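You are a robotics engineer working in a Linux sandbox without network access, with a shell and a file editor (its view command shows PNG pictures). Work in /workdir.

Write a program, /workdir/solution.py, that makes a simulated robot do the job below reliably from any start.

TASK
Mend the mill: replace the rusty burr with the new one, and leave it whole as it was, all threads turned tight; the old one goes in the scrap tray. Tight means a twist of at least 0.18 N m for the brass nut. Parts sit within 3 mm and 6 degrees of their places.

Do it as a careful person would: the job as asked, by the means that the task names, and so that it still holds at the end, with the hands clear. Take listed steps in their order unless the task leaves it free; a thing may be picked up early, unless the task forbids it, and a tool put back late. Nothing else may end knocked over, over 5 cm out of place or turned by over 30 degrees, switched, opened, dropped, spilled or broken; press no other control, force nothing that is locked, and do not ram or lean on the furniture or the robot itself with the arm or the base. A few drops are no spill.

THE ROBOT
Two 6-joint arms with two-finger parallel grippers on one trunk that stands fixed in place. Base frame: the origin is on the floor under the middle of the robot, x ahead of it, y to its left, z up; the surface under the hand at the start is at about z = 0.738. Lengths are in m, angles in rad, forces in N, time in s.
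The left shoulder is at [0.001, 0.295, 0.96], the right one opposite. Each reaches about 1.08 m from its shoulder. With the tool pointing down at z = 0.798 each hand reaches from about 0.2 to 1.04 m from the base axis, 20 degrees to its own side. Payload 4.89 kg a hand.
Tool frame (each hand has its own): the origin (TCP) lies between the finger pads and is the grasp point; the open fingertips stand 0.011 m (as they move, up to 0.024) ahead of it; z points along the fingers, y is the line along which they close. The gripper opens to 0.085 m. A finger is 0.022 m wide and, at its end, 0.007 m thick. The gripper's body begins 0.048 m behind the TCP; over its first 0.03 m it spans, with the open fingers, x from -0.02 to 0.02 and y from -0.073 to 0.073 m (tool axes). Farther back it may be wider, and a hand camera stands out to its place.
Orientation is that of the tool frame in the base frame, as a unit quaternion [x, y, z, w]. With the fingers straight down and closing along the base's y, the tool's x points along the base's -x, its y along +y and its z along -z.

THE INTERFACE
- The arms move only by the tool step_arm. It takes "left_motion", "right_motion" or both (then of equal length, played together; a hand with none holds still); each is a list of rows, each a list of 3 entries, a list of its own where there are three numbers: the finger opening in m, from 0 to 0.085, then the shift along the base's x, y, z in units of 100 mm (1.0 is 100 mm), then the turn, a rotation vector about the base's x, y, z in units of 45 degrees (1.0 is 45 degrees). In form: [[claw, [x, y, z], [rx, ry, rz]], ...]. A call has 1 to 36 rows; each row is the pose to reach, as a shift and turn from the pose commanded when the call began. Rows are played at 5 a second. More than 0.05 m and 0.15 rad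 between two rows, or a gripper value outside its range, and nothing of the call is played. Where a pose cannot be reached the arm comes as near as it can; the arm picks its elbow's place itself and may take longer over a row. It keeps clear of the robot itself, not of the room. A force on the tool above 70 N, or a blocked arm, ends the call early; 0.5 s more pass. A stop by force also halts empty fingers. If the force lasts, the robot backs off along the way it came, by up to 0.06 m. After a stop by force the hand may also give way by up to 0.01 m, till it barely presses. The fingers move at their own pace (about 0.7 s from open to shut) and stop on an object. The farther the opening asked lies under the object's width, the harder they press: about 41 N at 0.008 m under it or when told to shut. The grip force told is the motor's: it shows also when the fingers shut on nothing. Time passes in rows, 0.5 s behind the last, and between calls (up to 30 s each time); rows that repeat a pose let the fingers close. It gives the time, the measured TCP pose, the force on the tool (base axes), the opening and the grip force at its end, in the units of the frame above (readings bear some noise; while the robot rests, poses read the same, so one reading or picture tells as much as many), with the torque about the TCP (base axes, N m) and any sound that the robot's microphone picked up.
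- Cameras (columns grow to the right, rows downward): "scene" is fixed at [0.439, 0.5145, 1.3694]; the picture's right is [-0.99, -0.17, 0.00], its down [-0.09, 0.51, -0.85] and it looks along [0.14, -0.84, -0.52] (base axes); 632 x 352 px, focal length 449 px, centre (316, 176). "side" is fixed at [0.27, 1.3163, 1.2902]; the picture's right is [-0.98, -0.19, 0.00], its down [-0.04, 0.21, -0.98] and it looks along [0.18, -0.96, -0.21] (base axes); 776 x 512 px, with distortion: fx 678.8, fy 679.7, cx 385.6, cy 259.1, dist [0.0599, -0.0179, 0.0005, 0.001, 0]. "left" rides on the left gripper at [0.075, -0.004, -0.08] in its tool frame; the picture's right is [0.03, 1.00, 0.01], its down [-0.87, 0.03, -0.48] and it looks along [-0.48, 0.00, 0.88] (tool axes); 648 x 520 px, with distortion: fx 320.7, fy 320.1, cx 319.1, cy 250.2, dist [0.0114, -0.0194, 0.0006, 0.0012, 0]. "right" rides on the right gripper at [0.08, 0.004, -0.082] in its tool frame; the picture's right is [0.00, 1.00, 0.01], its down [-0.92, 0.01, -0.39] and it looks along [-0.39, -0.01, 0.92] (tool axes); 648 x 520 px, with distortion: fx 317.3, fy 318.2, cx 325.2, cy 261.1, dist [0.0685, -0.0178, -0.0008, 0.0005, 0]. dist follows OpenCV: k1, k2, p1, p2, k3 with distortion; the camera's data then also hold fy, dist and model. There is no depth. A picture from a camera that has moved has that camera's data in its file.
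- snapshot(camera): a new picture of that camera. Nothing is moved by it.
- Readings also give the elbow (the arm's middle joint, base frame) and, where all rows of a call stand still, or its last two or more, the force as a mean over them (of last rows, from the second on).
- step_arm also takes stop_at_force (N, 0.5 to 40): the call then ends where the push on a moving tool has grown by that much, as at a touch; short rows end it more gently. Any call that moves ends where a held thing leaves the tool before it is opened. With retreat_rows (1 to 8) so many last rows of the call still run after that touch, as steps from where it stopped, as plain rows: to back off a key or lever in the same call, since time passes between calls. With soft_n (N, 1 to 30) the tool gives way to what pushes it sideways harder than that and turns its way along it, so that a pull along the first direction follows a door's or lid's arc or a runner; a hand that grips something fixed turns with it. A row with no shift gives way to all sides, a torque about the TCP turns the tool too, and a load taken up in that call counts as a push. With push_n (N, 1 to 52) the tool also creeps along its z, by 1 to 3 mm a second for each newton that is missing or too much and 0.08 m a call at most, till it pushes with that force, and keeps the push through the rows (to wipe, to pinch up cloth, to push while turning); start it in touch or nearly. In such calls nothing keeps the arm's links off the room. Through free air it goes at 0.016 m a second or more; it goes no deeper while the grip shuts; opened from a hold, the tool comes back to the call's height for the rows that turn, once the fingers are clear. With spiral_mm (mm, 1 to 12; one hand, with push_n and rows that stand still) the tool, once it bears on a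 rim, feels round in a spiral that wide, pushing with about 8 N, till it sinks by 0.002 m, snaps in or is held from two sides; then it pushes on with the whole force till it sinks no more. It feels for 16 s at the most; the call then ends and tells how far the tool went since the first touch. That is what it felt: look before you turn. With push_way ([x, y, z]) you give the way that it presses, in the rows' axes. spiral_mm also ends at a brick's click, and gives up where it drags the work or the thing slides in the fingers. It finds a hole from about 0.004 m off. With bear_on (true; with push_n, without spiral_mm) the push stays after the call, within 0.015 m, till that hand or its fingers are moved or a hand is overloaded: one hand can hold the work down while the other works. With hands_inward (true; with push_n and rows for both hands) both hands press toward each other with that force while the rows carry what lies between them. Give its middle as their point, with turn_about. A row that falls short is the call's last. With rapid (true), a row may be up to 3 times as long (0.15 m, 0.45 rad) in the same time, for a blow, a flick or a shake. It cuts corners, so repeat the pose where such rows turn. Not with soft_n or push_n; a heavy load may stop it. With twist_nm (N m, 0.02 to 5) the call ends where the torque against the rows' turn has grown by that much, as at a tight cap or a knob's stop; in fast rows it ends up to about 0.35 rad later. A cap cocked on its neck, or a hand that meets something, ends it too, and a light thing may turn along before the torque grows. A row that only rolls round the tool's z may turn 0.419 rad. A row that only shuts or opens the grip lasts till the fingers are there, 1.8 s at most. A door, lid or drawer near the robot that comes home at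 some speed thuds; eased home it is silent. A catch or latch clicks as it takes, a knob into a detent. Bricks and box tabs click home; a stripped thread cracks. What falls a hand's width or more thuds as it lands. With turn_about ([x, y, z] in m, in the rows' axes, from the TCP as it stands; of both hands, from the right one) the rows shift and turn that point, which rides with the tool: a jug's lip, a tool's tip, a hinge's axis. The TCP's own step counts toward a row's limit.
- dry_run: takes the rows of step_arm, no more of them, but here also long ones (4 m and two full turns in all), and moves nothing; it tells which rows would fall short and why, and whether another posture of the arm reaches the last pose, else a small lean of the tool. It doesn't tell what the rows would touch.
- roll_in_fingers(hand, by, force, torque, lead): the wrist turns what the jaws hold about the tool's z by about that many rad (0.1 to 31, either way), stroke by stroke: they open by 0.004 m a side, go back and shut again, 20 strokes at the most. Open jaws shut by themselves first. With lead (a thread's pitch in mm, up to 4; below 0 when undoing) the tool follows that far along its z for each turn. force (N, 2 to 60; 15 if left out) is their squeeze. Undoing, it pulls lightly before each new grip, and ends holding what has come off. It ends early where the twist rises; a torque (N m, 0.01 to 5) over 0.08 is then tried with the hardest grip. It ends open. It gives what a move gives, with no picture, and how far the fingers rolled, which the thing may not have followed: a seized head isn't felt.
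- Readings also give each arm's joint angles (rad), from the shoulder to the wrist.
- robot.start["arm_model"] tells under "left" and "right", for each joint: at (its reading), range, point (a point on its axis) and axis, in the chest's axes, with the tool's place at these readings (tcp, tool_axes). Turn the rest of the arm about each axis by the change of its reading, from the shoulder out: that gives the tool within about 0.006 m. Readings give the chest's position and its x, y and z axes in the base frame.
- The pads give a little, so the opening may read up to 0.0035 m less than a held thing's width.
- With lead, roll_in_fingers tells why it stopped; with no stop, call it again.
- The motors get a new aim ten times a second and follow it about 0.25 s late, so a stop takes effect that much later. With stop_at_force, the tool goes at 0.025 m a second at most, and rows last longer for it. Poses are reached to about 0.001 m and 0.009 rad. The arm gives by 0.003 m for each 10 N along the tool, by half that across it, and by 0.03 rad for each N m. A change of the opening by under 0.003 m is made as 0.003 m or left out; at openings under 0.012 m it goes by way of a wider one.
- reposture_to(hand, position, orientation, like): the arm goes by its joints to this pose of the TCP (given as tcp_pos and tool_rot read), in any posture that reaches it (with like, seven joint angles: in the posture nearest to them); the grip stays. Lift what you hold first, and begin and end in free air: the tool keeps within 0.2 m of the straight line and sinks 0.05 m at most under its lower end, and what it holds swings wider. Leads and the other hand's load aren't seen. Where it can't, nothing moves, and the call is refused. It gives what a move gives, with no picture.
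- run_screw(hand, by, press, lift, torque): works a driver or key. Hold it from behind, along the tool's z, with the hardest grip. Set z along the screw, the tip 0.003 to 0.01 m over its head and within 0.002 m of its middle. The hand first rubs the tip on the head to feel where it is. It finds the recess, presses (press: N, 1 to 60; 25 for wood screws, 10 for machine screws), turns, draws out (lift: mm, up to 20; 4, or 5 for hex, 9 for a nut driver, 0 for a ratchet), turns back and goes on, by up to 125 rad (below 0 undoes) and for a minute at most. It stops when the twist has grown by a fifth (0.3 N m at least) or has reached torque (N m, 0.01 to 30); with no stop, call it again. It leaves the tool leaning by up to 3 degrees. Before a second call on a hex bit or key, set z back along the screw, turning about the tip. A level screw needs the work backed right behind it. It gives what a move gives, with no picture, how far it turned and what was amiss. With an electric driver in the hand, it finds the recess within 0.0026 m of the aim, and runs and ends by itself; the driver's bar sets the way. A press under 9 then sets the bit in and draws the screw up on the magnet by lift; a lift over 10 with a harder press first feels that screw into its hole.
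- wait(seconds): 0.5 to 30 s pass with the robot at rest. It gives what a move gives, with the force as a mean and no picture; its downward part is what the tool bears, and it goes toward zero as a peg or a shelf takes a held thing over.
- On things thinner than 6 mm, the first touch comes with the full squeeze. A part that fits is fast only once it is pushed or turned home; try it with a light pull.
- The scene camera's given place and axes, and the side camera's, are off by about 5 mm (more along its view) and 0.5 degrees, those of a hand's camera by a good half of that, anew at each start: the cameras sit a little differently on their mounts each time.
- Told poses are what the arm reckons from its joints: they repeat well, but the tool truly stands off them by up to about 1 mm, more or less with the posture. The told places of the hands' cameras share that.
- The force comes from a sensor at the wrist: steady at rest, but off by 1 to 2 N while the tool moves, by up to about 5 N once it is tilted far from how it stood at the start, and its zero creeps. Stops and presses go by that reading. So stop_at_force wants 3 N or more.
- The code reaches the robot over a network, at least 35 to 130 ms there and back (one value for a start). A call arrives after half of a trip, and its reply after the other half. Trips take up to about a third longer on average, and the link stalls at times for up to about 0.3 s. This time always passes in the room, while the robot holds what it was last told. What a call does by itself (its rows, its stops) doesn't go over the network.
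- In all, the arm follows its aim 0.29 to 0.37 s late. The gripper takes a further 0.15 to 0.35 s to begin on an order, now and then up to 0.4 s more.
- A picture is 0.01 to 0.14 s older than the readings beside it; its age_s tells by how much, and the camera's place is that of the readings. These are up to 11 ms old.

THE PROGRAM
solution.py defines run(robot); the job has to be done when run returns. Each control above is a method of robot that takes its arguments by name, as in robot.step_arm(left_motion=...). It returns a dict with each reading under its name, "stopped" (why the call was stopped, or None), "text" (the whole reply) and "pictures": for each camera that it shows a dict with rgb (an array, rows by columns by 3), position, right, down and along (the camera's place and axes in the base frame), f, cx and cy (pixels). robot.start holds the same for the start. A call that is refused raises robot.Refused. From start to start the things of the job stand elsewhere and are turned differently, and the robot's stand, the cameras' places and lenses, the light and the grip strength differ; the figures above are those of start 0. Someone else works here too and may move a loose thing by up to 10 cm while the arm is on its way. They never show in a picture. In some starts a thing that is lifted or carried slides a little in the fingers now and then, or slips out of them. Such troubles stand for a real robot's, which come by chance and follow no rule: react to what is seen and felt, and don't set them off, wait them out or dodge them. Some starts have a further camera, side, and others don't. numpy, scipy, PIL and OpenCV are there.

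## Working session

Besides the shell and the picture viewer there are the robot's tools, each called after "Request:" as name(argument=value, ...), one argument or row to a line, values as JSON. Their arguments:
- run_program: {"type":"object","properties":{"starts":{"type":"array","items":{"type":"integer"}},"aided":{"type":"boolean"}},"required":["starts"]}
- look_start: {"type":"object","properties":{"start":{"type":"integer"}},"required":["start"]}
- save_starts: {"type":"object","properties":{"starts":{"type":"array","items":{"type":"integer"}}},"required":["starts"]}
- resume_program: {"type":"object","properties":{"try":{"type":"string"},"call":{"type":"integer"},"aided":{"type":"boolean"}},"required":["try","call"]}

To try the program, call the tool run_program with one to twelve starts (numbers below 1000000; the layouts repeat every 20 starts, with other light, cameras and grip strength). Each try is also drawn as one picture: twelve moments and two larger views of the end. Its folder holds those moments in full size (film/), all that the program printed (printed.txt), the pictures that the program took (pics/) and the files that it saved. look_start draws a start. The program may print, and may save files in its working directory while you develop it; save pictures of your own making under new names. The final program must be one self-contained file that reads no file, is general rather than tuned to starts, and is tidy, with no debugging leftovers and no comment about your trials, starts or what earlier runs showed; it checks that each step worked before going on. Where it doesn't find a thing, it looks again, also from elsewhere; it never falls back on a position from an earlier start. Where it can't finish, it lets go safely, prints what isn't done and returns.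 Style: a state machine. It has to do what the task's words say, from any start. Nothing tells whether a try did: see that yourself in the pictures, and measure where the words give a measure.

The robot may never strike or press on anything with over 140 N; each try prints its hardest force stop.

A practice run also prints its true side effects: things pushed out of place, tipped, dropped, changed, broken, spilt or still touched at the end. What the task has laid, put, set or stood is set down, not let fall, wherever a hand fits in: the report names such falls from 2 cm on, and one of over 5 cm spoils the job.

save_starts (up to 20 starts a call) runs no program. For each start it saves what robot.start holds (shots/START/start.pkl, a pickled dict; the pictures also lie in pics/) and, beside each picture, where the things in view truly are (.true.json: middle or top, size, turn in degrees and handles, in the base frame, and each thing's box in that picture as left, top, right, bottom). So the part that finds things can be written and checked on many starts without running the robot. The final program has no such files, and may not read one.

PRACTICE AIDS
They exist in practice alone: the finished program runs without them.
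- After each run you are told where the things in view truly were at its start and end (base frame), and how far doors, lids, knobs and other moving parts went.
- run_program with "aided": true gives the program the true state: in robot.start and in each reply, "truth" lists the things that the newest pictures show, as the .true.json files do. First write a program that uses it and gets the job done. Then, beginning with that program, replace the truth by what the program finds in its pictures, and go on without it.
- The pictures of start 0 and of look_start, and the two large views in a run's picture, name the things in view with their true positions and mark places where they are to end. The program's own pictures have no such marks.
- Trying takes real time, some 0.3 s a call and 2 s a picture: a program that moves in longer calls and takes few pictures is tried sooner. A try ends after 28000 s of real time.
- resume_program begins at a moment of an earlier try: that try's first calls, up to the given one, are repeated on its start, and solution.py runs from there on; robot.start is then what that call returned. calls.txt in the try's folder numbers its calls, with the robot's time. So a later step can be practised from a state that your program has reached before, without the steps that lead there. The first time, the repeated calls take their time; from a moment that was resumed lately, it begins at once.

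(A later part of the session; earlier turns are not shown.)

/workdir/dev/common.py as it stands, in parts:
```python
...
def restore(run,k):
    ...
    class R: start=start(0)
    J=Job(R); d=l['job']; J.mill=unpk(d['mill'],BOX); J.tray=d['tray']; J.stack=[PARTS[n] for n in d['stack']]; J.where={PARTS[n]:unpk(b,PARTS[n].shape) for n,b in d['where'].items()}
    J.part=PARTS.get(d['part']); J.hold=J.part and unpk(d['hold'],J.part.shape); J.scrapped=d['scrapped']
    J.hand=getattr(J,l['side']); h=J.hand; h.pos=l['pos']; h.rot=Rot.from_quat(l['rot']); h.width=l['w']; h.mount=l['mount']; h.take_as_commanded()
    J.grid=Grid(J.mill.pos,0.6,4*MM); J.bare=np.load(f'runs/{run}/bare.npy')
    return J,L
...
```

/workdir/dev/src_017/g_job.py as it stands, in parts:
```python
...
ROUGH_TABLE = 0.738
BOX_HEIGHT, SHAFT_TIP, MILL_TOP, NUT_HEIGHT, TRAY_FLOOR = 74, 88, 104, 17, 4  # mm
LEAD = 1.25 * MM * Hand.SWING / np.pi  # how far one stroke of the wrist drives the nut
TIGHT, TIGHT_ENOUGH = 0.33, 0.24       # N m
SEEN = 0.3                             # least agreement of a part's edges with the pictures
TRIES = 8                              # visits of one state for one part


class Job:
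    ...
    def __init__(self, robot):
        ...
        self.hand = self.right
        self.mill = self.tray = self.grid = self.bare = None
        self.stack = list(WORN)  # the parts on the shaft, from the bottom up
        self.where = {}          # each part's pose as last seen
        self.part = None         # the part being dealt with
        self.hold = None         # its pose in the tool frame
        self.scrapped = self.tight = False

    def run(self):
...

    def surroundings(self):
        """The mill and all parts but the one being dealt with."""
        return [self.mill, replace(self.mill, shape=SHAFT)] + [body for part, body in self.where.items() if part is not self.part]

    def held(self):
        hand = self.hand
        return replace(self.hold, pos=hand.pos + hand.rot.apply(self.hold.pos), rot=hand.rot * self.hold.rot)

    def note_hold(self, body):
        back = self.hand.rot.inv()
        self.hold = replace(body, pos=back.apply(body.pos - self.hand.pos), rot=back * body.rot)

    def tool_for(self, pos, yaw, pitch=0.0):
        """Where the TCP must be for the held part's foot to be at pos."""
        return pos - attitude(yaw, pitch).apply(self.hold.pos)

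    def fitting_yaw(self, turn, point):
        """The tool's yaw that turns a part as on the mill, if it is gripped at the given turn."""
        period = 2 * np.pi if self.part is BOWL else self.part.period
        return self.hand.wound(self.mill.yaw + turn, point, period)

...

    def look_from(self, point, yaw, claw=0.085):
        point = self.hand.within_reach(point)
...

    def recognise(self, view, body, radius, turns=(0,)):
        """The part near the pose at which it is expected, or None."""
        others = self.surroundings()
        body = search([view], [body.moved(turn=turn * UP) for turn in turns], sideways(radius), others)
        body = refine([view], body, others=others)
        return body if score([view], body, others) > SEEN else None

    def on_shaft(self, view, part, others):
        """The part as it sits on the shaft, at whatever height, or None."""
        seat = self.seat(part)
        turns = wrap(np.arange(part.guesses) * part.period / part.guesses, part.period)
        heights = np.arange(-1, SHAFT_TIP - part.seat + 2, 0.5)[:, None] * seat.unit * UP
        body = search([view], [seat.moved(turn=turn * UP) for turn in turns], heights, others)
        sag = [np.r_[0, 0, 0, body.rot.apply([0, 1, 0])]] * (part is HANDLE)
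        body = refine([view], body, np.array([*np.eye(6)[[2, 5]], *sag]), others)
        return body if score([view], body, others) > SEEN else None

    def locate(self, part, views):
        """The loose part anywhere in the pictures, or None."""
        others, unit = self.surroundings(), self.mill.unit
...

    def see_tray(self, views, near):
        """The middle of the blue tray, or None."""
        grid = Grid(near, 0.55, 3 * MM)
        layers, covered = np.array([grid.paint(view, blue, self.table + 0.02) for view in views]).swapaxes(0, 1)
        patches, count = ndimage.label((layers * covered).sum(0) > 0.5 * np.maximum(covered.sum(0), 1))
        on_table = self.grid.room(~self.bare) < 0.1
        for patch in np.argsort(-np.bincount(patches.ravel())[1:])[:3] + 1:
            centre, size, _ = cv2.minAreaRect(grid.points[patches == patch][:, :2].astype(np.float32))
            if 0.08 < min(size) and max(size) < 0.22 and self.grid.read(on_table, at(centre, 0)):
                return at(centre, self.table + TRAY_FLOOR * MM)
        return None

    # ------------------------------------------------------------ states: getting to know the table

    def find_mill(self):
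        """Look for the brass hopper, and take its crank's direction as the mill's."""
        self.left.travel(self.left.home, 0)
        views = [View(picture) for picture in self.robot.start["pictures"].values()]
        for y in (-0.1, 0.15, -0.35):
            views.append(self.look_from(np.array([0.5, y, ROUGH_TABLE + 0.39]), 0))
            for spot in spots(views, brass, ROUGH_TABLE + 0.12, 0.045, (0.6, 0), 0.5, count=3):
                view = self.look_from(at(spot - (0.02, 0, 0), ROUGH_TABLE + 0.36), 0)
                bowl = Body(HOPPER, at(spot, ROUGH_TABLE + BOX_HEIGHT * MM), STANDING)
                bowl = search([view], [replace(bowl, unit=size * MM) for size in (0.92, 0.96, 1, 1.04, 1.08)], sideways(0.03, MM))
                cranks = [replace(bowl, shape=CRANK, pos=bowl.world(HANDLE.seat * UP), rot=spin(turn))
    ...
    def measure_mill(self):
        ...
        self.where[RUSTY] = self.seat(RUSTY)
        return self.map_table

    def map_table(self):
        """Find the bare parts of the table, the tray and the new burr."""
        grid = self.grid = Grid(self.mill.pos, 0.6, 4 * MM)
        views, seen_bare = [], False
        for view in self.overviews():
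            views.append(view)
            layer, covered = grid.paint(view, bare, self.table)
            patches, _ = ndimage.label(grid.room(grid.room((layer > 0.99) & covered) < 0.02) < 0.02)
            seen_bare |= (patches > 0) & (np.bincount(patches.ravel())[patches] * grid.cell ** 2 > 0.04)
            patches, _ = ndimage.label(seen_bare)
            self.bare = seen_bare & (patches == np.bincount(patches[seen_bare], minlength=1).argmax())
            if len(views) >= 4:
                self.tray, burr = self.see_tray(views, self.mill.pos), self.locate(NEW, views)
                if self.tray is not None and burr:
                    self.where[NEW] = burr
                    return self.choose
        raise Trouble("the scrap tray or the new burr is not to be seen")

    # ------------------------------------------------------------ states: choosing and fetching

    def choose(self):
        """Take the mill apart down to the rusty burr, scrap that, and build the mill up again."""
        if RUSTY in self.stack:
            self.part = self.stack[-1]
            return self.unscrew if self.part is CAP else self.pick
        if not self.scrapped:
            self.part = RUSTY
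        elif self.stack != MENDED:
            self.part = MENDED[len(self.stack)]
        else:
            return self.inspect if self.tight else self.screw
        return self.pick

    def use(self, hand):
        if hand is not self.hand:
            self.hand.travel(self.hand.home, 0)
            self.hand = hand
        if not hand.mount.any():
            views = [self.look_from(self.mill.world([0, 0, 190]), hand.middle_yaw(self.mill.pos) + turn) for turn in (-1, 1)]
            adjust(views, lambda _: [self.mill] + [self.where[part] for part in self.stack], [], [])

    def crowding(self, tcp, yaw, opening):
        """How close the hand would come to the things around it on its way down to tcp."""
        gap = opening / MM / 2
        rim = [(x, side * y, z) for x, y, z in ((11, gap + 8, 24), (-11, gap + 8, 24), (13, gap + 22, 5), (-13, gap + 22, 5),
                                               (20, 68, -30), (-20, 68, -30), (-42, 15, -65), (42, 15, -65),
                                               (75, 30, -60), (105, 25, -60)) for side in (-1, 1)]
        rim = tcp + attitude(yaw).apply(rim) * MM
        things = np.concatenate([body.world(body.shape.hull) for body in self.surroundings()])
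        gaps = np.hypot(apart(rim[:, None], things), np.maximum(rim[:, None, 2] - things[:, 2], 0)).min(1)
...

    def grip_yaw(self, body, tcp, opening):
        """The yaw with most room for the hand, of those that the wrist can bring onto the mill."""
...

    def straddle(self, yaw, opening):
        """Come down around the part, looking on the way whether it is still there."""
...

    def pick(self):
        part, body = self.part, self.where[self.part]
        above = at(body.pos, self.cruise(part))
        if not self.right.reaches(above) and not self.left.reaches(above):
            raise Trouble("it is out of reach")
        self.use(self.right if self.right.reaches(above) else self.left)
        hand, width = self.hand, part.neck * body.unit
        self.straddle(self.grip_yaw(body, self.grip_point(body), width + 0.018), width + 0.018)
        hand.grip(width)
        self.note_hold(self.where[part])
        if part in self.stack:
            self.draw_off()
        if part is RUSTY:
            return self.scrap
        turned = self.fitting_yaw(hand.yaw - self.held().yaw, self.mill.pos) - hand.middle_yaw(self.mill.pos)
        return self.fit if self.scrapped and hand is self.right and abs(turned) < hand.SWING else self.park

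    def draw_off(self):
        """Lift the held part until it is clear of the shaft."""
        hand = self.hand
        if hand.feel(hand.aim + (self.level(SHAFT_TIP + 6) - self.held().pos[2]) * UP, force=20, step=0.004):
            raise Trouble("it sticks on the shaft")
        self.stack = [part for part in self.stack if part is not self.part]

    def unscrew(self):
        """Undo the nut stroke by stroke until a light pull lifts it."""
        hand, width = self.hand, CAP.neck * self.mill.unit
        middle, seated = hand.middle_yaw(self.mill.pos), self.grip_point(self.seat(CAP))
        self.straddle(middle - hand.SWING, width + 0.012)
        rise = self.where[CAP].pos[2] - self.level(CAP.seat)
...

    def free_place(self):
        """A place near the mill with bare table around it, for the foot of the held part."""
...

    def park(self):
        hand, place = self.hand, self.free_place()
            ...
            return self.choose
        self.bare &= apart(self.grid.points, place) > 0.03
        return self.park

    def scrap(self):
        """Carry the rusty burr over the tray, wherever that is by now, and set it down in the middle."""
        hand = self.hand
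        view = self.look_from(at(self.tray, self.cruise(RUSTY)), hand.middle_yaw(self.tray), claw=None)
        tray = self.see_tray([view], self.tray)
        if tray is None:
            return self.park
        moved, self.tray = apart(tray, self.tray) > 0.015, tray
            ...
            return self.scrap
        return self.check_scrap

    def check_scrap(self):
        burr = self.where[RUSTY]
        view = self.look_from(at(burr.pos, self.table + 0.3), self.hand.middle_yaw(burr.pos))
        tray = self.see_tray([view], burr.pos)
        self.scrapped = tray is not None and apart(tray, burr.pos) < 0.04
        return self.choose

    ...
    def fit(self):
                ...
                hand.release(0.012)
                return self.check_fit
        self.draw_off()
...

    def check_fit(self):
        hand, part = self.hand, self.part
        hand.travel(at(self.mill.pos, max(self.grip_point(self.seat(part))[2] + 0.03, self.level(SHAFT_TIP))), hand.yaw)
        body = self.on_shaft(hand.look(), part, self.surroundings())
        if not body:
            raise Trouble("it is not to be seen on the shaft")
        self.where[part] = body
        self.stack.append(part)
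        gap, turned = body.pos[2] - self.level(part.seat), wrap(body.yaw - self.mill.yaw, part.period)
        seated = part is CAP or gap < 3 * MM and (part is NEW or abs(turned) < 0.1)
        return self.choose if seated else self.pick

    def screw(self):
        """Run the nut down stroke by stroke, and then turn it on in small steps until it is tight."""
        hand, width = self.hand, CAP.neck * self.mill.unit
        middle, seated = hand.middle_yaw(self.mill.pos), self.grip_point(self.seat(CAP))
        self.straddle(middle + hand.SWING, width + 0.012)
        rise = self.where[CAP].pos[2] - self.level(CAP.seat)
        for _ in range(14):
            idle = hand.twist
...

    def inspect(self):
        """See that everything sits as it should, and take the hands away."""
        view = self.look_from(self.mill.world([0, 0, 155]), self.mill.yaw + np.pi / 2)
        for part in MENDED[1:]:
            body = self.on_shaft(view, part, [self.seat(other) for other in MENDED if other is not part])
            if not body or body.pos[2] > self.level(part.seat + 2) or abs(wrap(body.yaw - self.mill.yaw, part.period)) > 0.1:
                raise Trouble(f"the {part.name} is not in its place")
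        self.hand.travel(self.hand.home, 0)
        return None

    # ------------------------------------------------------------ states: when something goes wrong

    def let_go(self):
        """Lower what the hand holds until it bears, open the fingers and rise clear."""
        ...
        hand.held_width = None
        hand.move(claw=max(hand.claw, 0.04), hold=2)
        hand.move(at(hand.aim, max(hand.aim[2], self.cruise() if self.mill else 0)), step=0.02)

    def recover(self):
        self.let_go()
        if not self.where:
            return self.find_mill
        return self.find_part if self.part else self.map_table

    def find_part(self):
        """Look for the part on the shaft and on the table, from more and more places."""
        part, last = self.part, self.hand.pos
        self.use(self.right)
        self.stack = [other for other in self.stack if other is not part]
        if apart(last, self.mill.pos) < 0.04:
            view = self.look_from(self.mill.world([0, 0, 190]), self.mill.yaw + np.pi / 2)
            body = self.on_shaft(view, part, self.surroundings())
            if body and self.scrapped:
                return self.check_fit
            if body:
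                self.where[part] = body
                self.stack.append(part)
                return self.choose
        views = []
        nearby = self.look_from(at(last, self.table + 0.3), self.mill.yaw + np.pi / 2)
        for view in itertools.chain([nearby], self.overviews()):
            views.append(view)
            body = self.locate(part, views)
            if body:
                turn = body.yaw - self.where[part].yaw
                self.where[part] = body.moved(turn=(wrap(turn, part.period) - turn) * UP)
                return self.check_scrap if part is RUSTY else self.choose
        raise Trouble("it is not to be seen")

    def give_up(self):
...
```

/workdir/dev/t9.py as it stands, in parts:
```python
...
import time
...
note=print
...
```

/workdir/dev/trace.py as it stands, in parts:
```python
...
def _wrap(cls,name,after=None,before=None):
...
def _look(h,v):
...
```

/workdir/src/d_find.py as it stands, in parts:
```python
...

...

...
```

```bash
cd /workdir/dev && python3 - <<'E'
from ed import *
sub('''BOX_HEIGHT, SHAFT_TIP, MILL_TOP, NUT_HEIGHT, TRAY_FLOOR = 74, 88, 104, 17, 4  # mm
''','''BOX_HEIGHT, BOX_HALF, SHAFT_TIP, MILL_TOP, NUT_HEIGHT, TRAY_FLOOR = 74, 62, 88, 104, 17, 4  # mm
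''','''TRIES = 8                              # visits of one state for one part
''','''TRIES = 14                             # visits of one state for one part
TOPPLED = 0.5                          # tilt from which a part no longer stands
LEAN_IN, LEAN_OUT = -0.26, 1.0         # the hand's pitch as it takes a toppled part, and as it stands it up

Grip = namedtuple("Grip", "tcp yaw pitch width")
''',
'''        self.mill = self.tray = self.grid = self.bare = None
''','''        self.mill = self.tray = self.grid = None
        self.top = None          # the grid's cells of table top on which no foreign thing stands
        self.clutter = None      # points that the foreign things are taken to stay under
''','''        self.where = {}          # each part's pose as last seen
''','''        self.due_off = RUSTY     # the part down to which the mill is to be taken apart
        self.where = {}          # each part's pose as last seen
''',
'''            self.hand.travel(self.hand.home, 0)
            self.hand = hand
''','''            self.hand.travel(self.hand.home, 0)
            self.hand = hand
''')
method('surroundings','''
    def surroundings(self):
        """The mill, the tray and all parts but the one being dealt with."""
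        parts = [body for part, body in self.where.items() if part is not self.part]
        return [self.mill, replace(self.mill, shape=FITTINGS), self.tray] + parts

    def on_mill(self, points):
        return abs(self.mill.local(points)[..., :2]).max(-1) < BOX_HALF

    def is_next(self, part):
        """Whether the part belongs right on top of those on the shaft."""
        return (MENDED if self.scrapped else WORN)[len(self.stack):][:1] == [part]

    def clearance(self, tcp, yaw, pitch, opening):
        """How close the hand comes to the things around it at a pose; below zero where it would hit them."""
        things = np.concatenate([body.hull for body in self.surroundings()] + [self.clutter])
        things = (things - tcp) @ attitude(yaw, pitch).as_matrix() / MM
        boxes = np.array(finger_boxes(opening) + PALM_CAMERA_WRIST)
        return min(np.maximum(low - things, things - high).max(1).min() for low, high in boxes) * MM
''')
method('look_from','''
    def look_from(self, point, yaw):
        hand = self.hand
        point = hand.within_reach(point)
        hand.travel(point, hand.wound(yaw, point), claw=None if hand.held_width else 0.085)
        return hand.look()
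''')
method('recognise','''
    def recognise(self, view, body, radius, turns=(0,)):
        """The part near the pose at which it is expected, or None."""
        others = self.surroundings()
        body = search([view], [body.moved(turn=turn * UP) for turn in turns], sideways(radius), others)
        body = refine([view], body, others=others)
        return body if score([view], body, others) > SEEN else None
''')
method('on_shaft','''
    def on_shaft(self, view, part, others):
        """The part as it sits on the shaft, at whatever height and turn, or None. A loose crank sags."""
        seat, rots = self.seat(part), part.lies[0].rots
        sags = (0, 0.04, 0.08) if part is HANDLE else (0,)
        heights = np.arange(-1, SHAFT_TIP - part.seat + 2, 0.5)[:, None] * seat.unit * UP
        guesses = [replace(seat, rot=seat.rot * rot * Rot.from_rotvec([0, sag, 0])) for rot in rots for sag in sags]
        body = search([view], guesses, heights, others)
        sagging = [np.r_[0, 0, 0, body.rot.apply([0, 1, 0])]] * (part is HANDLE)
        body = refine([view], body, np.array([*np.eye(6)[[2, 5]], *sagging]), others)
        return body if score([view], refine([view], body, SLIDE, others, (1.0,)), others) > SEEN else None
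''')
method('locate','''
    def sightings(self, lie, views, centre, half):
        """Where the pictures show the patch of a part that lies this way at the height of centre."""
        unit, tipped = self.mill.unit, lie.rots[0]
        z = centre[2] + unit * (tipped.apply(lie.mark)[2] - tipped.apply(self.part.shape.hull)[:, 2].min())
        others, found = self.surroundings(), []
        known = np.concatenate([body.hull for body in others])
        for clarity, spot in spots(views, lie.tone, z, lie.radius * unit, centre, half):
            borne = self.grid.read(self.top, spot) and self.on_mill(spot) == (centre[2] > self.table + 0.03)
            if borne and np.linalg.norm(known - spot, axis=1).min() > 7 * MM and any(view.shows(spot, others) for view in views):
                found.append((clarity, spot))
        return found

    def match_lie(self, lie, views, spot):
        """The pose that lies this way with its patch at the spot and fits the pictures best, with its agreement."""
        others, unit = self.surroundings(), self.mill.unit
        views = sorted((view for view in views if view.shows(spot, others)), key=lambda view: np.linalg.norm(view.eye - spot))[:3]
        guesses = [Body(self.part.shape, spot - unit * rot.apply(lie.mark), rot, unit) for rot in lie.rots]
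        body = search(views, guesses, sideways((5 + lie.radius / 4) * MM, MM), others)
        body = refine(views, body, others=others)
        return score(views, body, others), body

    def examine(self, place):
        """Look closely from three sides at what lies at a place; the part's pose, or None if it is not the part."""
        self.use_hand_for(place)
        hand, views = self.hand, []
        yaws = hand.middle_yaw(place) + np.array([-2.1, 0, 2.1])
        low = np.arange(place[2] + TIP + 0.035 + 2 * self.part.lies[1].radius * MM, self.cruise(), 0.02)
        z = next((z for z in low if min(self.clearance(at(place, z), yaw, 0, 0.085) for yaw in ANY_TURN) > 0.015),
                 self.cruise() + place[2] - self.table)
        hand.travel(at(place, max(z, self.cruise())), yaws[0])
        views = [self.look_from(at(place, z), yaw) for yaw in yaws]
        fits = [self.match_lie(lie, views, spot) for lie in self.part.lies for _, spot in self.sightings(lie, views, place, 0.1)[:1]]
        agreement, body = max(fits, key=lambda fit: fit[0], default=(0, None))
        if body:
            propped = refine(views, body, ANY_WAY, self.surroundings())
            if score(views, propped, self.surroundings()) > max(1.25 * agreement, SEEN):
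                return propped
        return body if agreement > SEEN else None
''')
method('see_tray','''
    def see_tray(self, views, near):
        """The blue tray, or None."""
        grid = Grid(near, 0.55, 3 * MM)
        layers, covered = np.array([grid.paint(view, blue, self.table + 0.02) for view in views]).swapaxes(0, 1)
        patches, _ = ndimage.label((layers * covered).sum(0) > 0.5 * np.maximum(covered.sum(0), 1))
        on_table = self.grid.room(~self.top) < 0.1
        for patch in np.argsort(-np.bincount(patches.ravel())[1:])[:3] + 1:
            centre, size, turn = cv2.minAreaRect(grid.points[patches == patch][:, :2].astype(np.float32))
            if 0.08 < min(size) and max(size) < 0.22 and self.grid.read(on_table, at(centre, 0)):
                return Body(tray_walls(*size), at(centre, self.table + TRAY_FLOOR * MM), spin(np.radians(turn)))
        return None

    def follow_tray(self):
        """Go over the tray, wherever it is by now."""
        for _ in range(5):
            last = self.tray.pos
            view = self.look_from(at(last, self.cruise(RUSTY)), self.hand.middle_yaw(last))
            tray = self.see_tray([view], last) or self.see_tray(list(self.overviews()), self.mill.pos)
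            self.tray = tray or self.tray
            if tray and apart(tray.pos, last) < 0.015:
                return
        raise Trouble("the scrap tray is not to be seen")
''')
sub('''for spot in spots(views, brass, ROUGH_TABLE + 0.12, 0.045, (0.6, 0), 0.5, count=3):''','''for _, spot in spots(views, brass, ROUGH_TABLE + 0.12, 0.045, (0.6, 0), 0.5)[:3]:''',
'ROUGH_TABLE + BOX_HEIGHT * MM), STANDING)','ROUGH_TABLE + BOX_HEIGHT * MM), spin(0))',
'''centre, half, allowed=lambda points: True, count=6):
    """The places at height z where the pictures show a round patch of a tone, the clearest first."""''','''centre, half):
    """How clearly and where at height z the pictures show round patches of a tone, the clearest first."""''',
''' & (clear > 0.02) & allowed(grid.points)
    return (grid.points[peaks] + z * UP)[np.argsort(-clear[peaks])][:count]''',''' & (clear > 0.02)
    return sorted(zip(clear[peaks], grid.points[peaks] + z * UP), key=lambda spot: -spot[0])''')
method('map_table','''
    def map_table(self):
        """Find the bare parts of the table, the tray and the new burr."""
        grid = self.grid = Grid(self.mill.pos, 0.6, 4 * MM)
        views, seen_bare = [], False
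        for view in self.overviews():
            views.append(view)
            layer, covered = grid.paint(view, bare, self.table)
            patches, _ = ndimage.label(grid.room(grid.room((layer > 0.99) & covered) < 0.02) < 0.02)
            seen_bare |= (patches > 0) & (np.bincount(patches.ravel())[patches] * grid.cell ** 2 > 0.04)
            patches, _ = ndimage.label(seen_bare)
            self.top = seen_bare & (patches == np.bincount(patches[seen_bare], minlength=1).argmax())
            self.tray = self.see_tray(views, self.mill.pos) if len(views) >= 4 else None
            if self.tray:
                break
        else:
            raise Trouble("the scrap tray is not to be seen")
        self.top |= (apart(grid.points, self.mill.pos) < 0.115) | (apart(grid.points, self.tray.pos) < 0.11)
        self.top |= grid.room(grid.room(~self.top) < 0.04) > 0.04
        heights = np.minimum(1.6 * grid.room(~self.top), 0.28)
        foreign = ~self.top & (np.cumsum(self.top, 0) > 0)
        self.clutter = (grid.points + (self.table + heights[..., None]) * UP)[::4, ::4][foreign[::4, ::4]]
        self.part, standing = NEW, NEW.lies[0]
        fits = [self.match_lie(standing, views, spot) for _, spot in self.sightings(standing, views, at(self.mill.pos, self.table), 0.5)[:6]]
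        agreement, burr = max(fits, key=lambda fit: fit[0], default=(0, None))
        if agreement < SEEN:
            return self.find_part
        self.where[NEW] = burr
        return self.choose
''')
method('choose','''
    def choose(self):
        """Take the mill apart down to the rusty burr, scrap that, put strays right, and build the mill up again."""
        if self.due_off in self.stack:
            self.part = self.stack[-1]
            return self.unscrew if self.part is CAP else self.pick
        self.due_off = None
        loose = [RUSTY] * (not self.scrapped) + MENDED[len(self.stack):]
        for self.part in loose:
            if self.part not in self.where:
                return self.find_part
        if not loose:
            self.part = CAP
            return self.inspect if self.tight else self.screw
        self.part = next((part for part in loose if self.on_mill(self.where[part].middle)), loose[0])
        return self.pick
''')
method('use','''
    def use(self, hand):
        """Change hands; a camera is fitted to the mill before its first use."""
        if hand is not self.hand:
            self.hand.travel(self.hand.home, 0)
            self.hand = hand
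        if not hand.mount.any():
            views = [self.look_from(self.mill.world([0, 0, 190]), hand.middle_yaw(self.mill.pos) + turn) for turn in (-1, 1)]
            adjust(views, lambda _: [self.mill] + [self.where[part] for part in self.stack], [], [])

    def use_hand_for(self, point):
        hands = [hand for hand in (self.right, self.left) if hand.reaches(at(point, self.cruise(self.part)))]
        if not hands:
            raise Trouble("it is out of reach")
        self.use(hands[0])
''')
method('crowding','')
method('grip_yaw','''
    def proper_grips(self, body):
        """The grips by which a standing part goes onto the shaft, or a toppled one is stood up."""
        part = self.part
        if body.tilt < TOPPLED:
            return [Grip(self.grip_point(body), body.yaw + turn, 0, part.neck * body.unit) for turn in part.grip_turns]
        tips = body.world(part.waist * UP)
        tips[2] = max(tips[2] - 8 * MM, body.bottom + 5 * MM)
        yaws = ANY_TURN if body.tilt > 3 else [bearing(-body.axis)]
        return [Grip(tips - attitude(yaw, LEAN_IN).apply(TIP * UP), yaw, LEAN_IN, part.girth * body.unit) for yaw in yaws]

    def rough_grips(self, body):
        """Grips across the part's middle from any side, good enough to get it out of a tight place."""
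        grips, around = [], body.hull - body.middle
        for yaw in ANY_TURN:
            between = around[abs(around @ heading(yaw)) < 11 * MM]
            across = between @ heading(yaw + np.pi / 2)
            if len(between) and np.ptp(across) < 0.05:
                tips = body.middle + heading(yaw + np.pi / 2) * (across.min() + across.max()) / 2
                grips.append(Grip(tips + (between[:, 2].min() + 1.5 * MM + TIP) * UP, yaw, 0, np.ptp(across)))
        return grips

    def best_grip(self, body, grips, margin):
        """The grip with most room for the hand, if possible one that the wrist can bring onto the mill, and that room."""
        def merit(grip):
            here = abs(grip.yaw - hand.middle_yaw(grip.tcp))
            there = abs(self.fitting_yaw(grip.yaw - body.yaw, self.mill.pos) - hand.middle_yaw(self.mill.pos))
            return min(room(grip), 0.03) - 0.6 * MM * here - 0.01 * (there > hand.SWING) - (here > 3.05)

        def room(grip):
            return self.clearance(*grip[:3], grip.width + margin)

        hand = self.hand
        best = max((grip._replace(yaw=hand.wound(grip.yaw, grip.tcp)) for grip in grips), key=merit)
        return best, room(best)
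''')
method('straddle','''
    def straddle(self, grip, margin):
        """Come down around the part, looking on the way whether it is still there."""
        hand, part = self.hand, self.part
        body, (tcp, yaw, pitch, width) = self.where[part], grip
        hand.travel(at(tcp, self.cruise()), yaw, pitch, claw=width + margin)
        for height, radius in ((0.05, 0.012), (0.025, 0.003)) if part not in self.stack else ():
            if hand.feel(tcp + height * UP, force=10, step=0.005):
                raise Trouble("the hand met something")
            seen = self.recognise(hand.look(), body, radius, np.linspace(-0.4, 0.4, 9))
            if not seen:
                raise Trouble("it is no longer where it was")
            tcp = seen.world(body.local(tcp))
            yaw += wrap(seen.yaw - body.yaw) if part.grip_turns != ANY_TURN or TOPPLED < body.tilt < 3 else 0
            body = self.where[part] = seen
            hand.fly(at(tcp, hand.aim[2]), yaw)
        if hand.feel(tcp, force=10, step=0.004):
            if hand.pos[2] > tcp[2] + 2.5 * MM:
                raise Trouble("the fingers met something")
            hand.move(hand.pos + MM * UP)
        if part not in self.stack and not self.recognise(hand.look(), body, 0.002):
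            raise Trouble("it is not between the fingers")
''')
method('pick','''
    def pick(self):
        part, body = self.part, self.where[self.part]
        self.use_hand_for(body.pos)
        hand = self.hand
        grip, room = self.best_grip(body, self.proper_grips(body), 0.018)
        rough = self.rough_grips(body) if room < MM and part not in self.stack else []
        if rough:
            grip, _ = self.best_grip(body, rough, 0.01)
            self.straddle(grip, 0.01)
            hand.grip(grip.width - 4 * MM, slack=8 * MM)
            self.note_hold(self.where[part])
            return self.turn_up
        self.straddle(grip, 0.018)
        hand.grip(grip.width)
        self.note_hold(self.where[part])
        if body.tilt > TOPPLED:
            return self.turn_up
        turned = self.fitting_yaw(hand.yaw - self.held().yaw, self.mill.pos) - hand.middle_yaw(self.mill.pos)
        fitting = self.is_next(part) and hand is self.right and abs(turned) < hand.SWING
        if part in self.stack:
            self.draw_off()
        return self.scrap if part is RUSTY and hand is self.right else self.fit if fitting else self.park
''')
sub('self.straddle(middle - hand.SWING, width + 0.012)','self.tight = False\n        self.straddle(Grip(self.grip_point(self.where[CAP]), middle - hand.SWING, 0, width), 0.012)',
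'self.straddle(middle + hand.SWING, width + 0.012)','self.straddle(Grip(self.grip_point(self.where[CAP]), middle + hand.SWING, 0, width), 0.012)')
method('free_place','''
    def free_room(self):
        """Each cell's distance from the nearest thing or edge; zero where the hands do not get."""
        grid, free = self.grid, self.top.copy()
        for body in self.surroundings():
            free &= ~grid.under(body.hull)
        above = grid.points + (self.cruise(self.part) + 0.06) * UP
        return grid.room(free) * self.right.reaches(above) * self.hand.reaches(above)

    def free_place(self):
        """A place near the mill with bare table around it, for the foot of the held part."""
        grid, room, lying = self.grid, self.free_room(), self.seat(self.part)
        clear = np.minimum(room, 0.05 + np.min([grid.read(room, grid.points + end) for end in lying.hull[::25] - lying.pos], 0))
        behind = self.mill.local(grid.points)[..., 1] * self.mill.unit
        cost = apart(grid.points, self.mill.pos) - 6 * np.minimum(clear, 0.11) + 2 * np.maximum(behind, 0)
        return at(grid.points.reshape(-1, 3)[cost.argmin()], self.table)

    def turning_place(self):
        """A free place and a yaw at which the hand has room to lean far over."""
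        def merit(option):
            place, yaw = option
            gap = self.clearance(place + 0.03 * UP, yaw, LEAN_OUT, 0.06)
            return min(gap, 0.05) + min(self.grid.read(room, place), 0.11) - 0.02 * apart(place, self.hand.pos)

        room = self.free_room()
        good = (room > min(0.08, 0.7 * room.max())) & (abs(apart(self.grid.points, self.hand.base) - 0.47) < 0.14)
        places = self.grid.points[::10, ::10][good[::10, ::10]] + self.table * UP
        if not len(places):
            raise Trouble("there is no room to stand it up")
        return max(((place, self.hand.middle_yaw(place) + turn) for place in places for turn in (0, -0.5, 0.5, -1, 1)), key=merit)
''')
sub('''    def park(self):''','''    def turn_up(self):
        """Bring a toppled or hemmed-in part to a free place and, if the grip allows, tip it toward standing."""
        hand = self.hand
        place, yaw = self.turning_place()
        hand.travel(at(place, self.cruise() + hand.pos[2] - TIP - self.held().bottom + 0.03), yaw, hand.pitch)
        hand.fly(at(place, hand.pos[2] + self.table + 0.06 - self.held().bottom), step=0.025)
        if hand.pitch:
            hand.fly(pitch=min(hand.pitch + self.held().tilt, LEAN_OUT), turn=0.08)
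        hand.feel(at(hand.aim, self.table + 0.01), step=0.003)
        hand.release(0.024)
        hand.move(hand.aim + 0.08 * UP, step=0.01)
        hand.fly(at(place, self.cruise()), pitch=0)
        return self.find_part

    def park(self):''','''self.bare &= apart(self.grid.points, place) > 0.03''','''self.top &= apart(self.grid.points, place) > 0.01''')
method('scrap','''
    def scrap(self):
        """Set the rusty burr down in the middle of the tray."""
        self.follow_tray()
        self.hand.travel(at(self.tray.pos, self.cruise(RUSTY)), self.hand.yaw)
        return self.check_scrap if self.set_down(self.tray.pos) else self.scrap
''')
method('check_scrap','''
    def check_scrap(self):
        self.follow_tray()
        self.scrapped = apart(self.tray.pos, self.where[RUSTY].pos) < 0.04
        return self.choose
''')
sub('''        seated = part is CAP or gap < 3 * MM and (part is NEW or abs(turned) < 0.1)
        return self.choose if seated else self.pick
''','''        if part is not CAP and (gap > 3 * MM or part is not NEW and abs(turned) > 0.1):
            self.due_off = part
        return self.choose
''','''        self.let_go()
        if not self.where:
            return self.find_mill
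        return self.find_part if self.part else self.map_table
''','''        self.let_go()
        return self.find_part if self.part else self.map_table if self.where else self.find_mill
''','''        hand.move(at(hand.aim, max(hand.aim[2], self.cruise() if self.mill else 0)), step=0.02)
''','''        hand.move(at(hand.aim, max(hand.aim[2], self.cruise() if self.mill else 0)), step=0.02)
''','''        hand.move(claw=max(hand.claw, 0.04), hold=2)
''','''        hand.move(claw=min(max(hand.claw, hand.width + 0.008), 0.085), hold=2)
''')
method('inspect','''
    def inspect(self):
        """See that everything sits as it should, and take the hands away."""
        view = self.look_from(self.mill.world([0, 0, 155]), self.mill.yaw + np.pi / 2)
        for part in MENDED[1:]:
            body = self.on_shaft(view, part, [self.seat(other) for other in MENDED if other is not part])
            if not body or body.pos[2] > self.level(part.seat + 2) or abs(wrap(body.yaw - self.mill.yaw, part.period)) > 0.1:
                print(f"The {part.name} does not sit right and is taken off again.")
                self.due_off = part
                return self.choose
        self.hand.travel(self.hand.home, 0)
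        return None
''')
method('find_part','''
    def find_part(self):
        """Look for the part on the shaft, and then on the table and the mill from more and more places."""
        part, last, yaw = self.part, self.hand.pos, self.mill.yaw + np.pi / 2
        self.stack = [other for other in self.stack if other is not part]
        self.where.pop(part, None)
        if self.is_next(part) and self.on_mill(last):
            body = self.on_shaft(self.look_from(self.mill.world([0, 0, 155]), yaw), part, self.surroundings())
            if body:
                return self.note_fitted(body)
        examined = []
        for view in itertools.chain([self.look_from(at(last, self.table + 0.3), yaw)], self.overviews()):
            places = [(clarity, at(spot, z)) for z, half in ((self.table, 0.5), (self.level(0), 0.15)) for lie in part.lies[:2]
                      for clarity, spot in self.sightings(lie, [view], at(self.mill.pos, z), half)]
            for _, place in sorted(places, key=lambda place: -place[0])[:2]:
                if all(apart(place, other) > 0.03 for other in examined):
                    examined.append(place)
                    body = self.examine(place)
                    if body:
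                        self.where[part] = body
                        return self.choose
        print(f"The {part.name} is not to be seen.")
        self.due_off = self.due_off or BOWL
        return self.choose
''')
method('check_fit','''
    def check_fit(self):
        hand, part = self.hand, self.part
        hand.travel(at(self.mill.pos, max(self.grip_point(self.seat(part))[2] + 0.03, self.level(SHAFT_TIP))), hand.yaw)
        body = self.on_shaft(hand.look(), part, self.surroundings())
        if not body:
            raise Trouble("it is not to be seen on the shaft")
        return self.note_fitted(body)

    def note_fitted(self, body):
        """Count the part as on the shaft; if it is not down in its place, it has to come off again."""
        part = self.part
        self.where[part] = body
        self.stack.append(part)
        gap, turned = body.pos[2] - self.level(part.seat), wrap(body.yaw - self.mill.yaw, part.period)
        if part is not CAP and (gap > 3 * MM or part is not NEW and abs(turned) > 0.1):
            self.due_off = self.due_off or part
        return self.choose
''')
sub('''    def read(self, layer, points):
        cells = np.round((points - self.points[0, 0]) / self.cell).astype(int).clip(0, len(layer) - 1)
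        return layer[cells[..., 0], cells[..., 1]]
''','''    def cells(self, points):
        return np.round((points - self.points[0, 0]) / self.cell).astype(np.int32).clip(0, len(self.points) - 1)

    def read(self, layer, points):
        cells = self.cells(points)
        return layer[cells[..., 0], cells[..., 1]]

    def under(self, points):
        """The cells under a cloud of points."""
        outline = cv2.convexHull(self.cells(points)[:, 1::-1].copy())
        return cv2.fillConvexPoly(np.zeros(self.points.shape[:2], np.uint8), outline, 1) > 0
''','''        self.fly(point, yaw, pitch, claw=claw)
''','''        self.fly(point, yaw, pitch, claw=claw, step=0.025 if self.held_width else 0.04)
''')
E
cd .. && grep -n "bare\b" src/g_job.py | head; sh dev/mk.sh
```

```text
245:        """Find the bare parts of the table, the tray and the new burr."""
247:        views, seen_bare = [], False
250:            layer, covered = grid.paint(view, bare, self.table)
252:            seen_bare |= (patches > 0) & (np.bincount(patches.ravel())[patches] * grid.cell ** 2 > 0.04)
253:            patches, _ = ndimage.label(seen_bare)
254:            self.top = seen_bare & (patches == np.bincount(patches[seen_bare], minlength=1).argmax())
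428:        """A place near the mill with bare table around it, for the foot of the held part."""
1285 solution.py
```

```bash
cd /workdir/dev && python3 - <<'E'
from ed import *
sub('''        self.top = None          # the grid's cells of table top on which no foreign thing stands
''','''        self.bare = None         # the grid's cells of table top that were seen bare
        self.top = None          # those, and the cells under the things of the job
''','''            self.top = seen_bare & (patches''','''            self.bare = seen_bare & (patches''',
'''        self.top |= (apart(grid.points, self.mill.pos) < 0.115) | (apart(grid.points, self.tray.pos) < 0.11)
        self.top |= grid.room(grid.room(~self.top) < 0.04) > 0.04
''','''        self.top = self.bare | (apart(grid.points, self.mill.pos) < 0.115) | (apart(grid.points, self.tray.pos) < 0.11)
        self.top |= grid.room(grid.room(~self.top) < 0.05) > 0.05
''','on_table = self.grid.room(~self.top) < 0.1','on_table = self.grid.room(~self.bare) < 0.1',
'grid, free = self.grid, self.top.copy()','grid, free = self.grid, self.bare.copy()',
'self.top &= apart(self.grid.points, place) > 0.01','self.bare &= apart(self.grid.points, place) > 0.03',
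'np.radians(np.arange(count) * period / count)','np.radians(wrap(np.arange(count) * period / count, period))',
'''                        self.where[part] = body
                        return self.choose
        print(f"The {part.name} is not to be seen.")
        self.due_off = self.due_off or BOWL
''','''                        turn = (body.yaw - self.mill.yaw) * (body.tilt < TOPPLED)
                        self.where[part] = replace(body, rot=body.rot * spin(wrap(turn, part.period) - turn))
                        return self.choose
        if part is NEW or BOWL not in self.stack:
            raise Trouble("it is not to be seen")
        self.due_off = self.due_off or BOWL  # it may have fallen into the hopper
''','''        """Undo the nut stroke by stroke until a light pull lifts it."""
''','''        """Undo the nut stroke by stroke until a light pull lifts it."""
        self.use(self.right)
''','''        hand, views = self.hand, []
        yaws =''','''        hand = self.hand
        yaws =''','''(9, 36), (0, 36)])], hexagons=[(5.5, 36)])''','''(9, 36), (0, 36)])], hexagons=[(5.5, 0), (5.5, 36)])''')
s=open('trace.py').read()
s=s.replace("tray=J.tray,","tray=J.tray and (pk(J.tray),np.ptp(J.tray.shape.bounds,axis=0)[:2]*MM),")
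s=s.replace("np.save('bare.npy',J.bare)","pickle.dump((J.bare,J.top,J.clutter),open('maps.pkl','wb'))")
s=s.replace("('recognise','on_shaft','locate')","('recognise','on_shaft','examine')").replace("note('    tray',r)","note('    tray',B(r))")
s=s.replace("find_tray stand_up","turn_up")
s=s.replace("t=CUR['t'],job","t=CUR['t'],truth=CUR.get('truth'),job")
s=s.replace("def _state(n):","""_wrap(Job,'best_grip',lambda J,r,b,g,m: note('    grip',r[0].tcp,'yaw %.0f pitch %.2f w %.1f room %.1f'%(np.degrees(r[0].yaw),r[0].pitch,r[0].width*1e3,r[1]*1e3),'ROUGH'*(m<0.015)))
_wrap(Hand,'grip',lambda h,r,*a,**k: CUR['state']=='pick' and note('    width',h.width))
_wrap(Job,'turning_place',lambda J,r: note('    turning at',r[0],'%.2f'%(r[1]-J.hand.middle_yaw(r[0])),'gap %.3f'%J.clearance(r[0]+0.03*UP,r[1],LEAN_OUT,0.06)))
def _state(n):""")
open('trace.py','w').write(s)
s=open('common.py').read()
s=s.replace("J.tray=d['tray'];","t=d['tray']; J.tray=None if t is None else unpk(t[0],tray_walls(*t[1])) if isinstance(t,tuple) else Body(tray_walls(0.11,0.15),t,spin(0));")
s=s.replace("J.bare=np.load(f'runs/{run}/bare.npy')","""
    if run<'018': J.bare=np.load(f'runs/{run}/bare.npy'); J.top=J.grid.room(~J.bare)<0.03; J.clutter=np.zeros((1,3))
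    else: J.bare,J.top,J.clutter=pickle.load(open(f'runs/{run}/maps.pkl','rb'))""")
open('common.py','w').write(s)
E
cat > chaos.py <<'E'

# ---- development: practise recovery by letting parts fall
class _Proxy:
    def __init__(s,r): s.r=r
    def __getattr__(s,n): return getattr(s.r,n)
    def snapshot(s,**k):
        r=s.r.snapshot(**k); CUR['truth']={t['name']:t for t in r.get('truth',[]) if 'centre' in t}; return r
def run(robot):
    CUR['rng']=np.random.default_rng(int(abs(robot.start['right_tcp_pos'][1])*1e6)+SEED); CUR['done']=set()
    Job(_Proxy(robot)).run()
SEED=0; PROB={'new burr':1,'rusty burr':0.4,'hopper':0.3,'crank':0.35,'brass nut':0.45}
_travel=Hand.travel
def travel(h,point,yaw,pitch=0.0,claw=None):
    J=CUR.get('job'); rng=CUR['rng']; key=(CUR.get('state'),J and J.part)
    if h.held_width and key[0] in ('park','fit','scrap') and key not in CUR['done']:
        CUR['done'].add(key)
        if rng.random()<PROB[J.part.name]:
            a=at(h.aim,point[2]+0.02); b=at(point,a[2]); f=rng.uniform(0.1,1) if key[0]!='fit' else rng.uniform(0,0.9); p=a+f*(b-a); u=(b-a)/np.linalg.norm(b-a)
            _travel(h,p-0.03*u,h.yaw)
            if apart(p,J.mill.pos)>0.12: h.fly(yaw=h.middle_yaw(p)+rng.uniform(-2,2),pitch=rng.uniform(0.3,0.9))
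            h.claw=h.width+0.008; h.held_width=None
            try: h.play([(h.aim+u*0.008*(i+1),h.aim_rot) for i in range(6)])
            except Trouble: pass
            note('    CHAOS at',J.mill.local(h.pos).round(),h.pitch); raise Trouble('chaos')
    return _travel(h,point,yaw,pitch,claw)
Hand.travel=travel
def _truth(J,r,*a):
    t=(CUR.get('truth') or {}).get({'crank':'iron crank'}.get(J.part.name,J.part.name))
    if t: note('    TRUTH',t['centre'],'tilt',t['tilt'],'foot %.0f'%((t['foot_top_z'][0]-J.table)*1e3),'local',J.mill.local(np.array(t['centre'])).round(),'err',r and ((r.middle-t['centre'])*1e3).round())
_wrap(Job,'examine',_truth)
TRIES=5
E
cd .. && cat > dev/u9.py <<'E'
import sys,time; sys.path.insert(0,'dev')
from util import *
use(); exec(open('dev/common.py').read())
for d in sorted(glob.glob('runs/01[67]_*'))[::1]:
    run=d[5:]; L=runlog(run); ks=[k for k,l in enumerate(L) if l['state']=='map_table']; J,L=restore(run,ks[0]); t0=time.time()
    J.overviews=lambda: (lv(L[k]) for k in ks); nxt=J.map_table(); old=L[ks[-1]+1]['job']['where']['new burr'][0]
    out=[run,nxt.__name__,NEW in J.where and ((J.where[NEW].pos-old)*1e3).round(1),'%.1fs'%(time.time()-t0)]
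    if NEW in J.where:
        g,r=J.best_grip(J.where[NEW],J.proper_grips(J.where[NEW]),0.018); out+=['room %.0f'%(r*1e3)]
    maps=J.bare,J.top,J.clutter,J.tray
    k=[k for k,l in enumerate(L) if l['job']['part']=='new burr'][0]; J,L=restore(run,k); J.bare,J.top,J.clutter,J.tray=maps; t0=time.time()
    p,y=J.turning_place(); out+=[J.mill.local(p)[:2].round(),'%.1f gap %.0f %.1fs'%(y-J.hand.middle_yaw(p),1e3*J.clearance(p+0.03*UP,y,1,0.06),time.time()-t0)]
    ks=[k for k,l in enumerate(L) if l['job']['part']=='crank' and l['state']=='check_fit']
    if ks:
        J,L=restore(run,ks[0]); t0=time.time(); b=J.on_shaft(lv(L[ks[0]]),HANDLE,J.surroundings()); out+=['crank %.1f tilt %.1f gap %.1f sc %.2f %.1fs'%(np.degrees(wrap(b.yaw-J.mill.yaw)),np.degrees(b.tilt),1e3*(b.pos[2]-J.level(66.6)),score([lv(L[ks[0]])],b,J.surroundings()),time.time()-t0)]
    print(*out)
E
python3 dev/u9.py
```

```text
016_start100 choose [0.  0.1 0. ] 1.7s room 34 [495.   6.] -1.0 gap 54 0.2s crank 0.2 tilt 3.3 gap 0.9 sc 0.52 2.6s
016_start101 choose [-0.  0.  0.] 1.4s room 58 [-276. -143.] 1.0 gap 20 0.0s crank 0.3 tilt 3.3 gap 0.2 sc 0.51 2.5s
016_start102 choose [0. 0. 0.] 1.5s room 44 [450. 163.] -1.0 gap 53 0.1s crank -0.2 tilt 2.9 gap 0.1 sc 0.57 2.6s
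016_start107 choose [-0.  0.  0.] 1.8s room 17 [351.  43.] -1.0 gap 69 0.5s crank 0.1 tilt 3.1 gap 0.2 sc 0.55 2.8s
017_start103 choose [-0. -0.  0.] 1.5s room 50 [481. -32.] 0.0 gap 49 0.2s crank 0.1 tilt 3.1 gap 0.0 sc 0.55 2.7s
017_start104 choose [-0.  0.  0.] 1.4s room 35 [454. -76.] -0.5 gap 72 0.2s crank 0.2 tilt 3.4 gap 0.5 sc 0.55 2.7s
017_start105 choose [-0.  0.  0.] 1.6s room 26 [469. -88.] 0.0 gap 55 0.1s
017_start106 choose [-0. -0.  0.] 1.4s room 52 [507.  26.] 0.0 gap 46 0.1s crank 0.4 tilt 3.4 gap 0.7 sc 0.55 2.7s
017_start108 choose [0. 0. 0.] 1.7s room 46 [ 403. -138.] 0.0 gap 28 0.1s crank 0.6 tilt 3.6 gap 0.3 sc 0.49 2.8s
017_start109 choose [-0.1  0.   0. ] 1.7s room 31 [459. -97.] -0.5 gap 53 0.2s crank 0.0 tilt 2.9 gap -0.4 sc 0.54 2.8s
017_start110 choose [-0. -0.  0.] 1.4s room 35 [ 253. -142.] -0.5 gap 33 0.3s
017_start111 choose [-0. -0.  0.] 1.6s room 32 [487.  41.] 0.0 gap 48 0.2s crank -0.1 tilt 3.1 gap -0.2 sc 0.53 2.7s
017_start112 choose [ 0. -0.  0.] 1.5s room 39 [465. 158.] -1.0 gap 55 0.2s
017_start113 choose [0.  0.1 0. ] 1.6s room 23 [ 366. -131.] -0.5 gap 33 0.2s crank 0.4 tilt 3.5 gap 0.3 sc 0.57 2.8s
017_start114 choose [-0.  0.  0.] 1.6s room 35 [-217.  -86.] 1.0 gap 65 0.1s crank 0.3 tilt 3.4 gap 0.6 sc 0.54 2.6sTraceback (most recent call last):
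  File "/workdir/dev/u9.py", line 12, in <module>
    p,y=J.turning_place(); out+=[J.mill.local(p)[:2].round(),'%.1f gap %.0f %.1fs'%(y-J.hand.middle_yaw(p),1e3*J.clearance(p+0.03*UP,y,1,0.06),time.time()-t0)]
        ~~~~~~~~~~~~~~~^^
  File "src/g_job.py", line 448, in turning_place
    raise Trouble("there is no room to stand it up")
Trouble: there is no room to stand it up
```

```bash
cd /workdir && cat > dev/dry.py <<'E'

def run(robot):
    h=Hand(robot,'right'); Hand(robot,'left').travel(Hand(robot,'left').home,0); msgs=Counter()
    h.travel(np.array([0.5,-0.3,1.0]),0)
    for b in (-0.5,0.7):
      for r in (0.32,0.4,0.5,0.6,0.7,0.8):
        row=''
        for turn in (-2,-1.5,-1,-0.5,0,0.5,1,1.5,2):
            p=at(h.base+r*heading(b),0.77); y=h.middle_yaw(p)+turn
            poses=[(at(p,1.0),attitude(y/2)),(at(p,1.0),attitude(y,-0.26)),(p+0.04*UP,attitude(y,-0.26)),(p+0.04*UP,attitude(y,1.0)),(p,attitude(y,1.0))]
            rows=[[0.03,((a-h.aim)*10).tolist(),((q*h.aim_rot.inv()).as_rotvec()*4/np.pi).tolist()] for a,q in poses]
            t=robot.dry_run(right_motion=rows)['text']; import re; t=re.sub(r'[-0-9.]+','#',t)[:150]; msgs[t]+=1
            row+=' %d%s'%(list(msgs).index(t),'+' if h.reaches(p+0.25*heading(y)) else '-')
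        print(b,r,row)
    for i,m in enumerate(msgs): print(i,m)
E
sh dev/mk.sh dev/dry.py
```

```text
1304 solution.py
```

Request:
run_program(
  starts=[0],
  aided=true,
)

```text
start 0: the program ran to its end; ended at 14 s after 110 calls; force stops 0; side effects: none; picture: runs/018_start0/film.png
truly, at the start (base frame, m): new burr middle [0.679, -0.006, 0.756], turned 97.0 degrees; hopper middle [0.587, -0.115, 0.845], turned -105.0 degrees; iron crank middle [0.577, -0.157, 0.896], turned -105.0 degrees; brass nut middle [0.587, -0.115, 0.9], turned -105.0 degrees; rusty burr middle [0.587, -0.115, 0.83], turned -105.0 degrees; scrap tray top [0.544, -0.423, 0.742], turned -89.0 degrees; scrap tray middle [0.544, -0.423, 0.752], turned -89.0 degrees
truly, at the end (base frame, m): new burr middle [0.679, -0.006, 0.756], turned 97.0 degrees; hopper middle [0.587, -0.115, 0.845], turned -105.0 degrees; iron crank middle [0.577, -0.157, 0.896], turned -105.0 degrees; brass nut middle [0.587, -0.115, 0.9], turned -105.0 degrees; rusty burr middle [0.587, -0.115, 0.83], turned -105.0 degrees; scrap tray top [0.544, -0.423, 0.742], turned -89.0 degrees; scrap tray middle [0.544, -0.423, 0.752], turned -89.0 degrees; leaflet middle [0.832, -0.236, 0.88], turned -108.0 degrees
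-0.5 0.32  0- 1+ 1+ 1+ 2+ 2+ 1+ 1+ 1+
-0.5 0.4  1+ 1+ 1+ 1+ 1+ 1+ 1+ 1+ 1+
-0.5 0.5  1+ 1+ 1+ 1+ 1+ 1+ 1+ 1+ 1+
-0.5 0.6  1+ 1+ 1+ 1+ 1+ 1+ 1+ 1+ 1+
-0.5 0.7  1+ 1+ 1+ 1+ 3- 3- 1+ 1+ 1+
-0.5 0.8  1+ 1+ 4- 3- 3- 3- 3- 1+ 1+
0.7 0.32  0- 1+ 1+ 1+ 2+ 2+ 1+ 1+ 1+
0.7 0.4  1+ 1+ 1+ 1+ 1+ 1+ 1+ 1+ 1+
0.7 0.5  1+ 1+ 1+ 1+ 1+ 1+ 1+ 1+ 1+
0.7 0.6  1+ 1+ 1+ 1+ 1+ 1+ 1+ 1+ 1+
0.7 0.7  1+ 1+ 1+ 1+ 3- 3- 1+ 1+ 1+
0.7 0.8  1+ 1+ 4- 3- 3- 3- 3- 1+ 1+
0 right hand would fall short: row #, # (row #: the arm would meet the robot's body; short by # m and # rad; another posture of the arm reaches the last
1 every row is in reach
2 right hand would fall short: row # (row #: the arm would meet the robot's body; short by # m and # rad; another posture of the arm reaches the last po
3 right hand would fall short: row #, # (row #: joint # at its end (# is at the shoulder); short by # m and # rad; no clear posture reaches the last pos
4 right hand would fall short: row # (row #: joint # at its end (# is at the shoulder); short by # m and # rad; no clear posture reaches the last pose f
```

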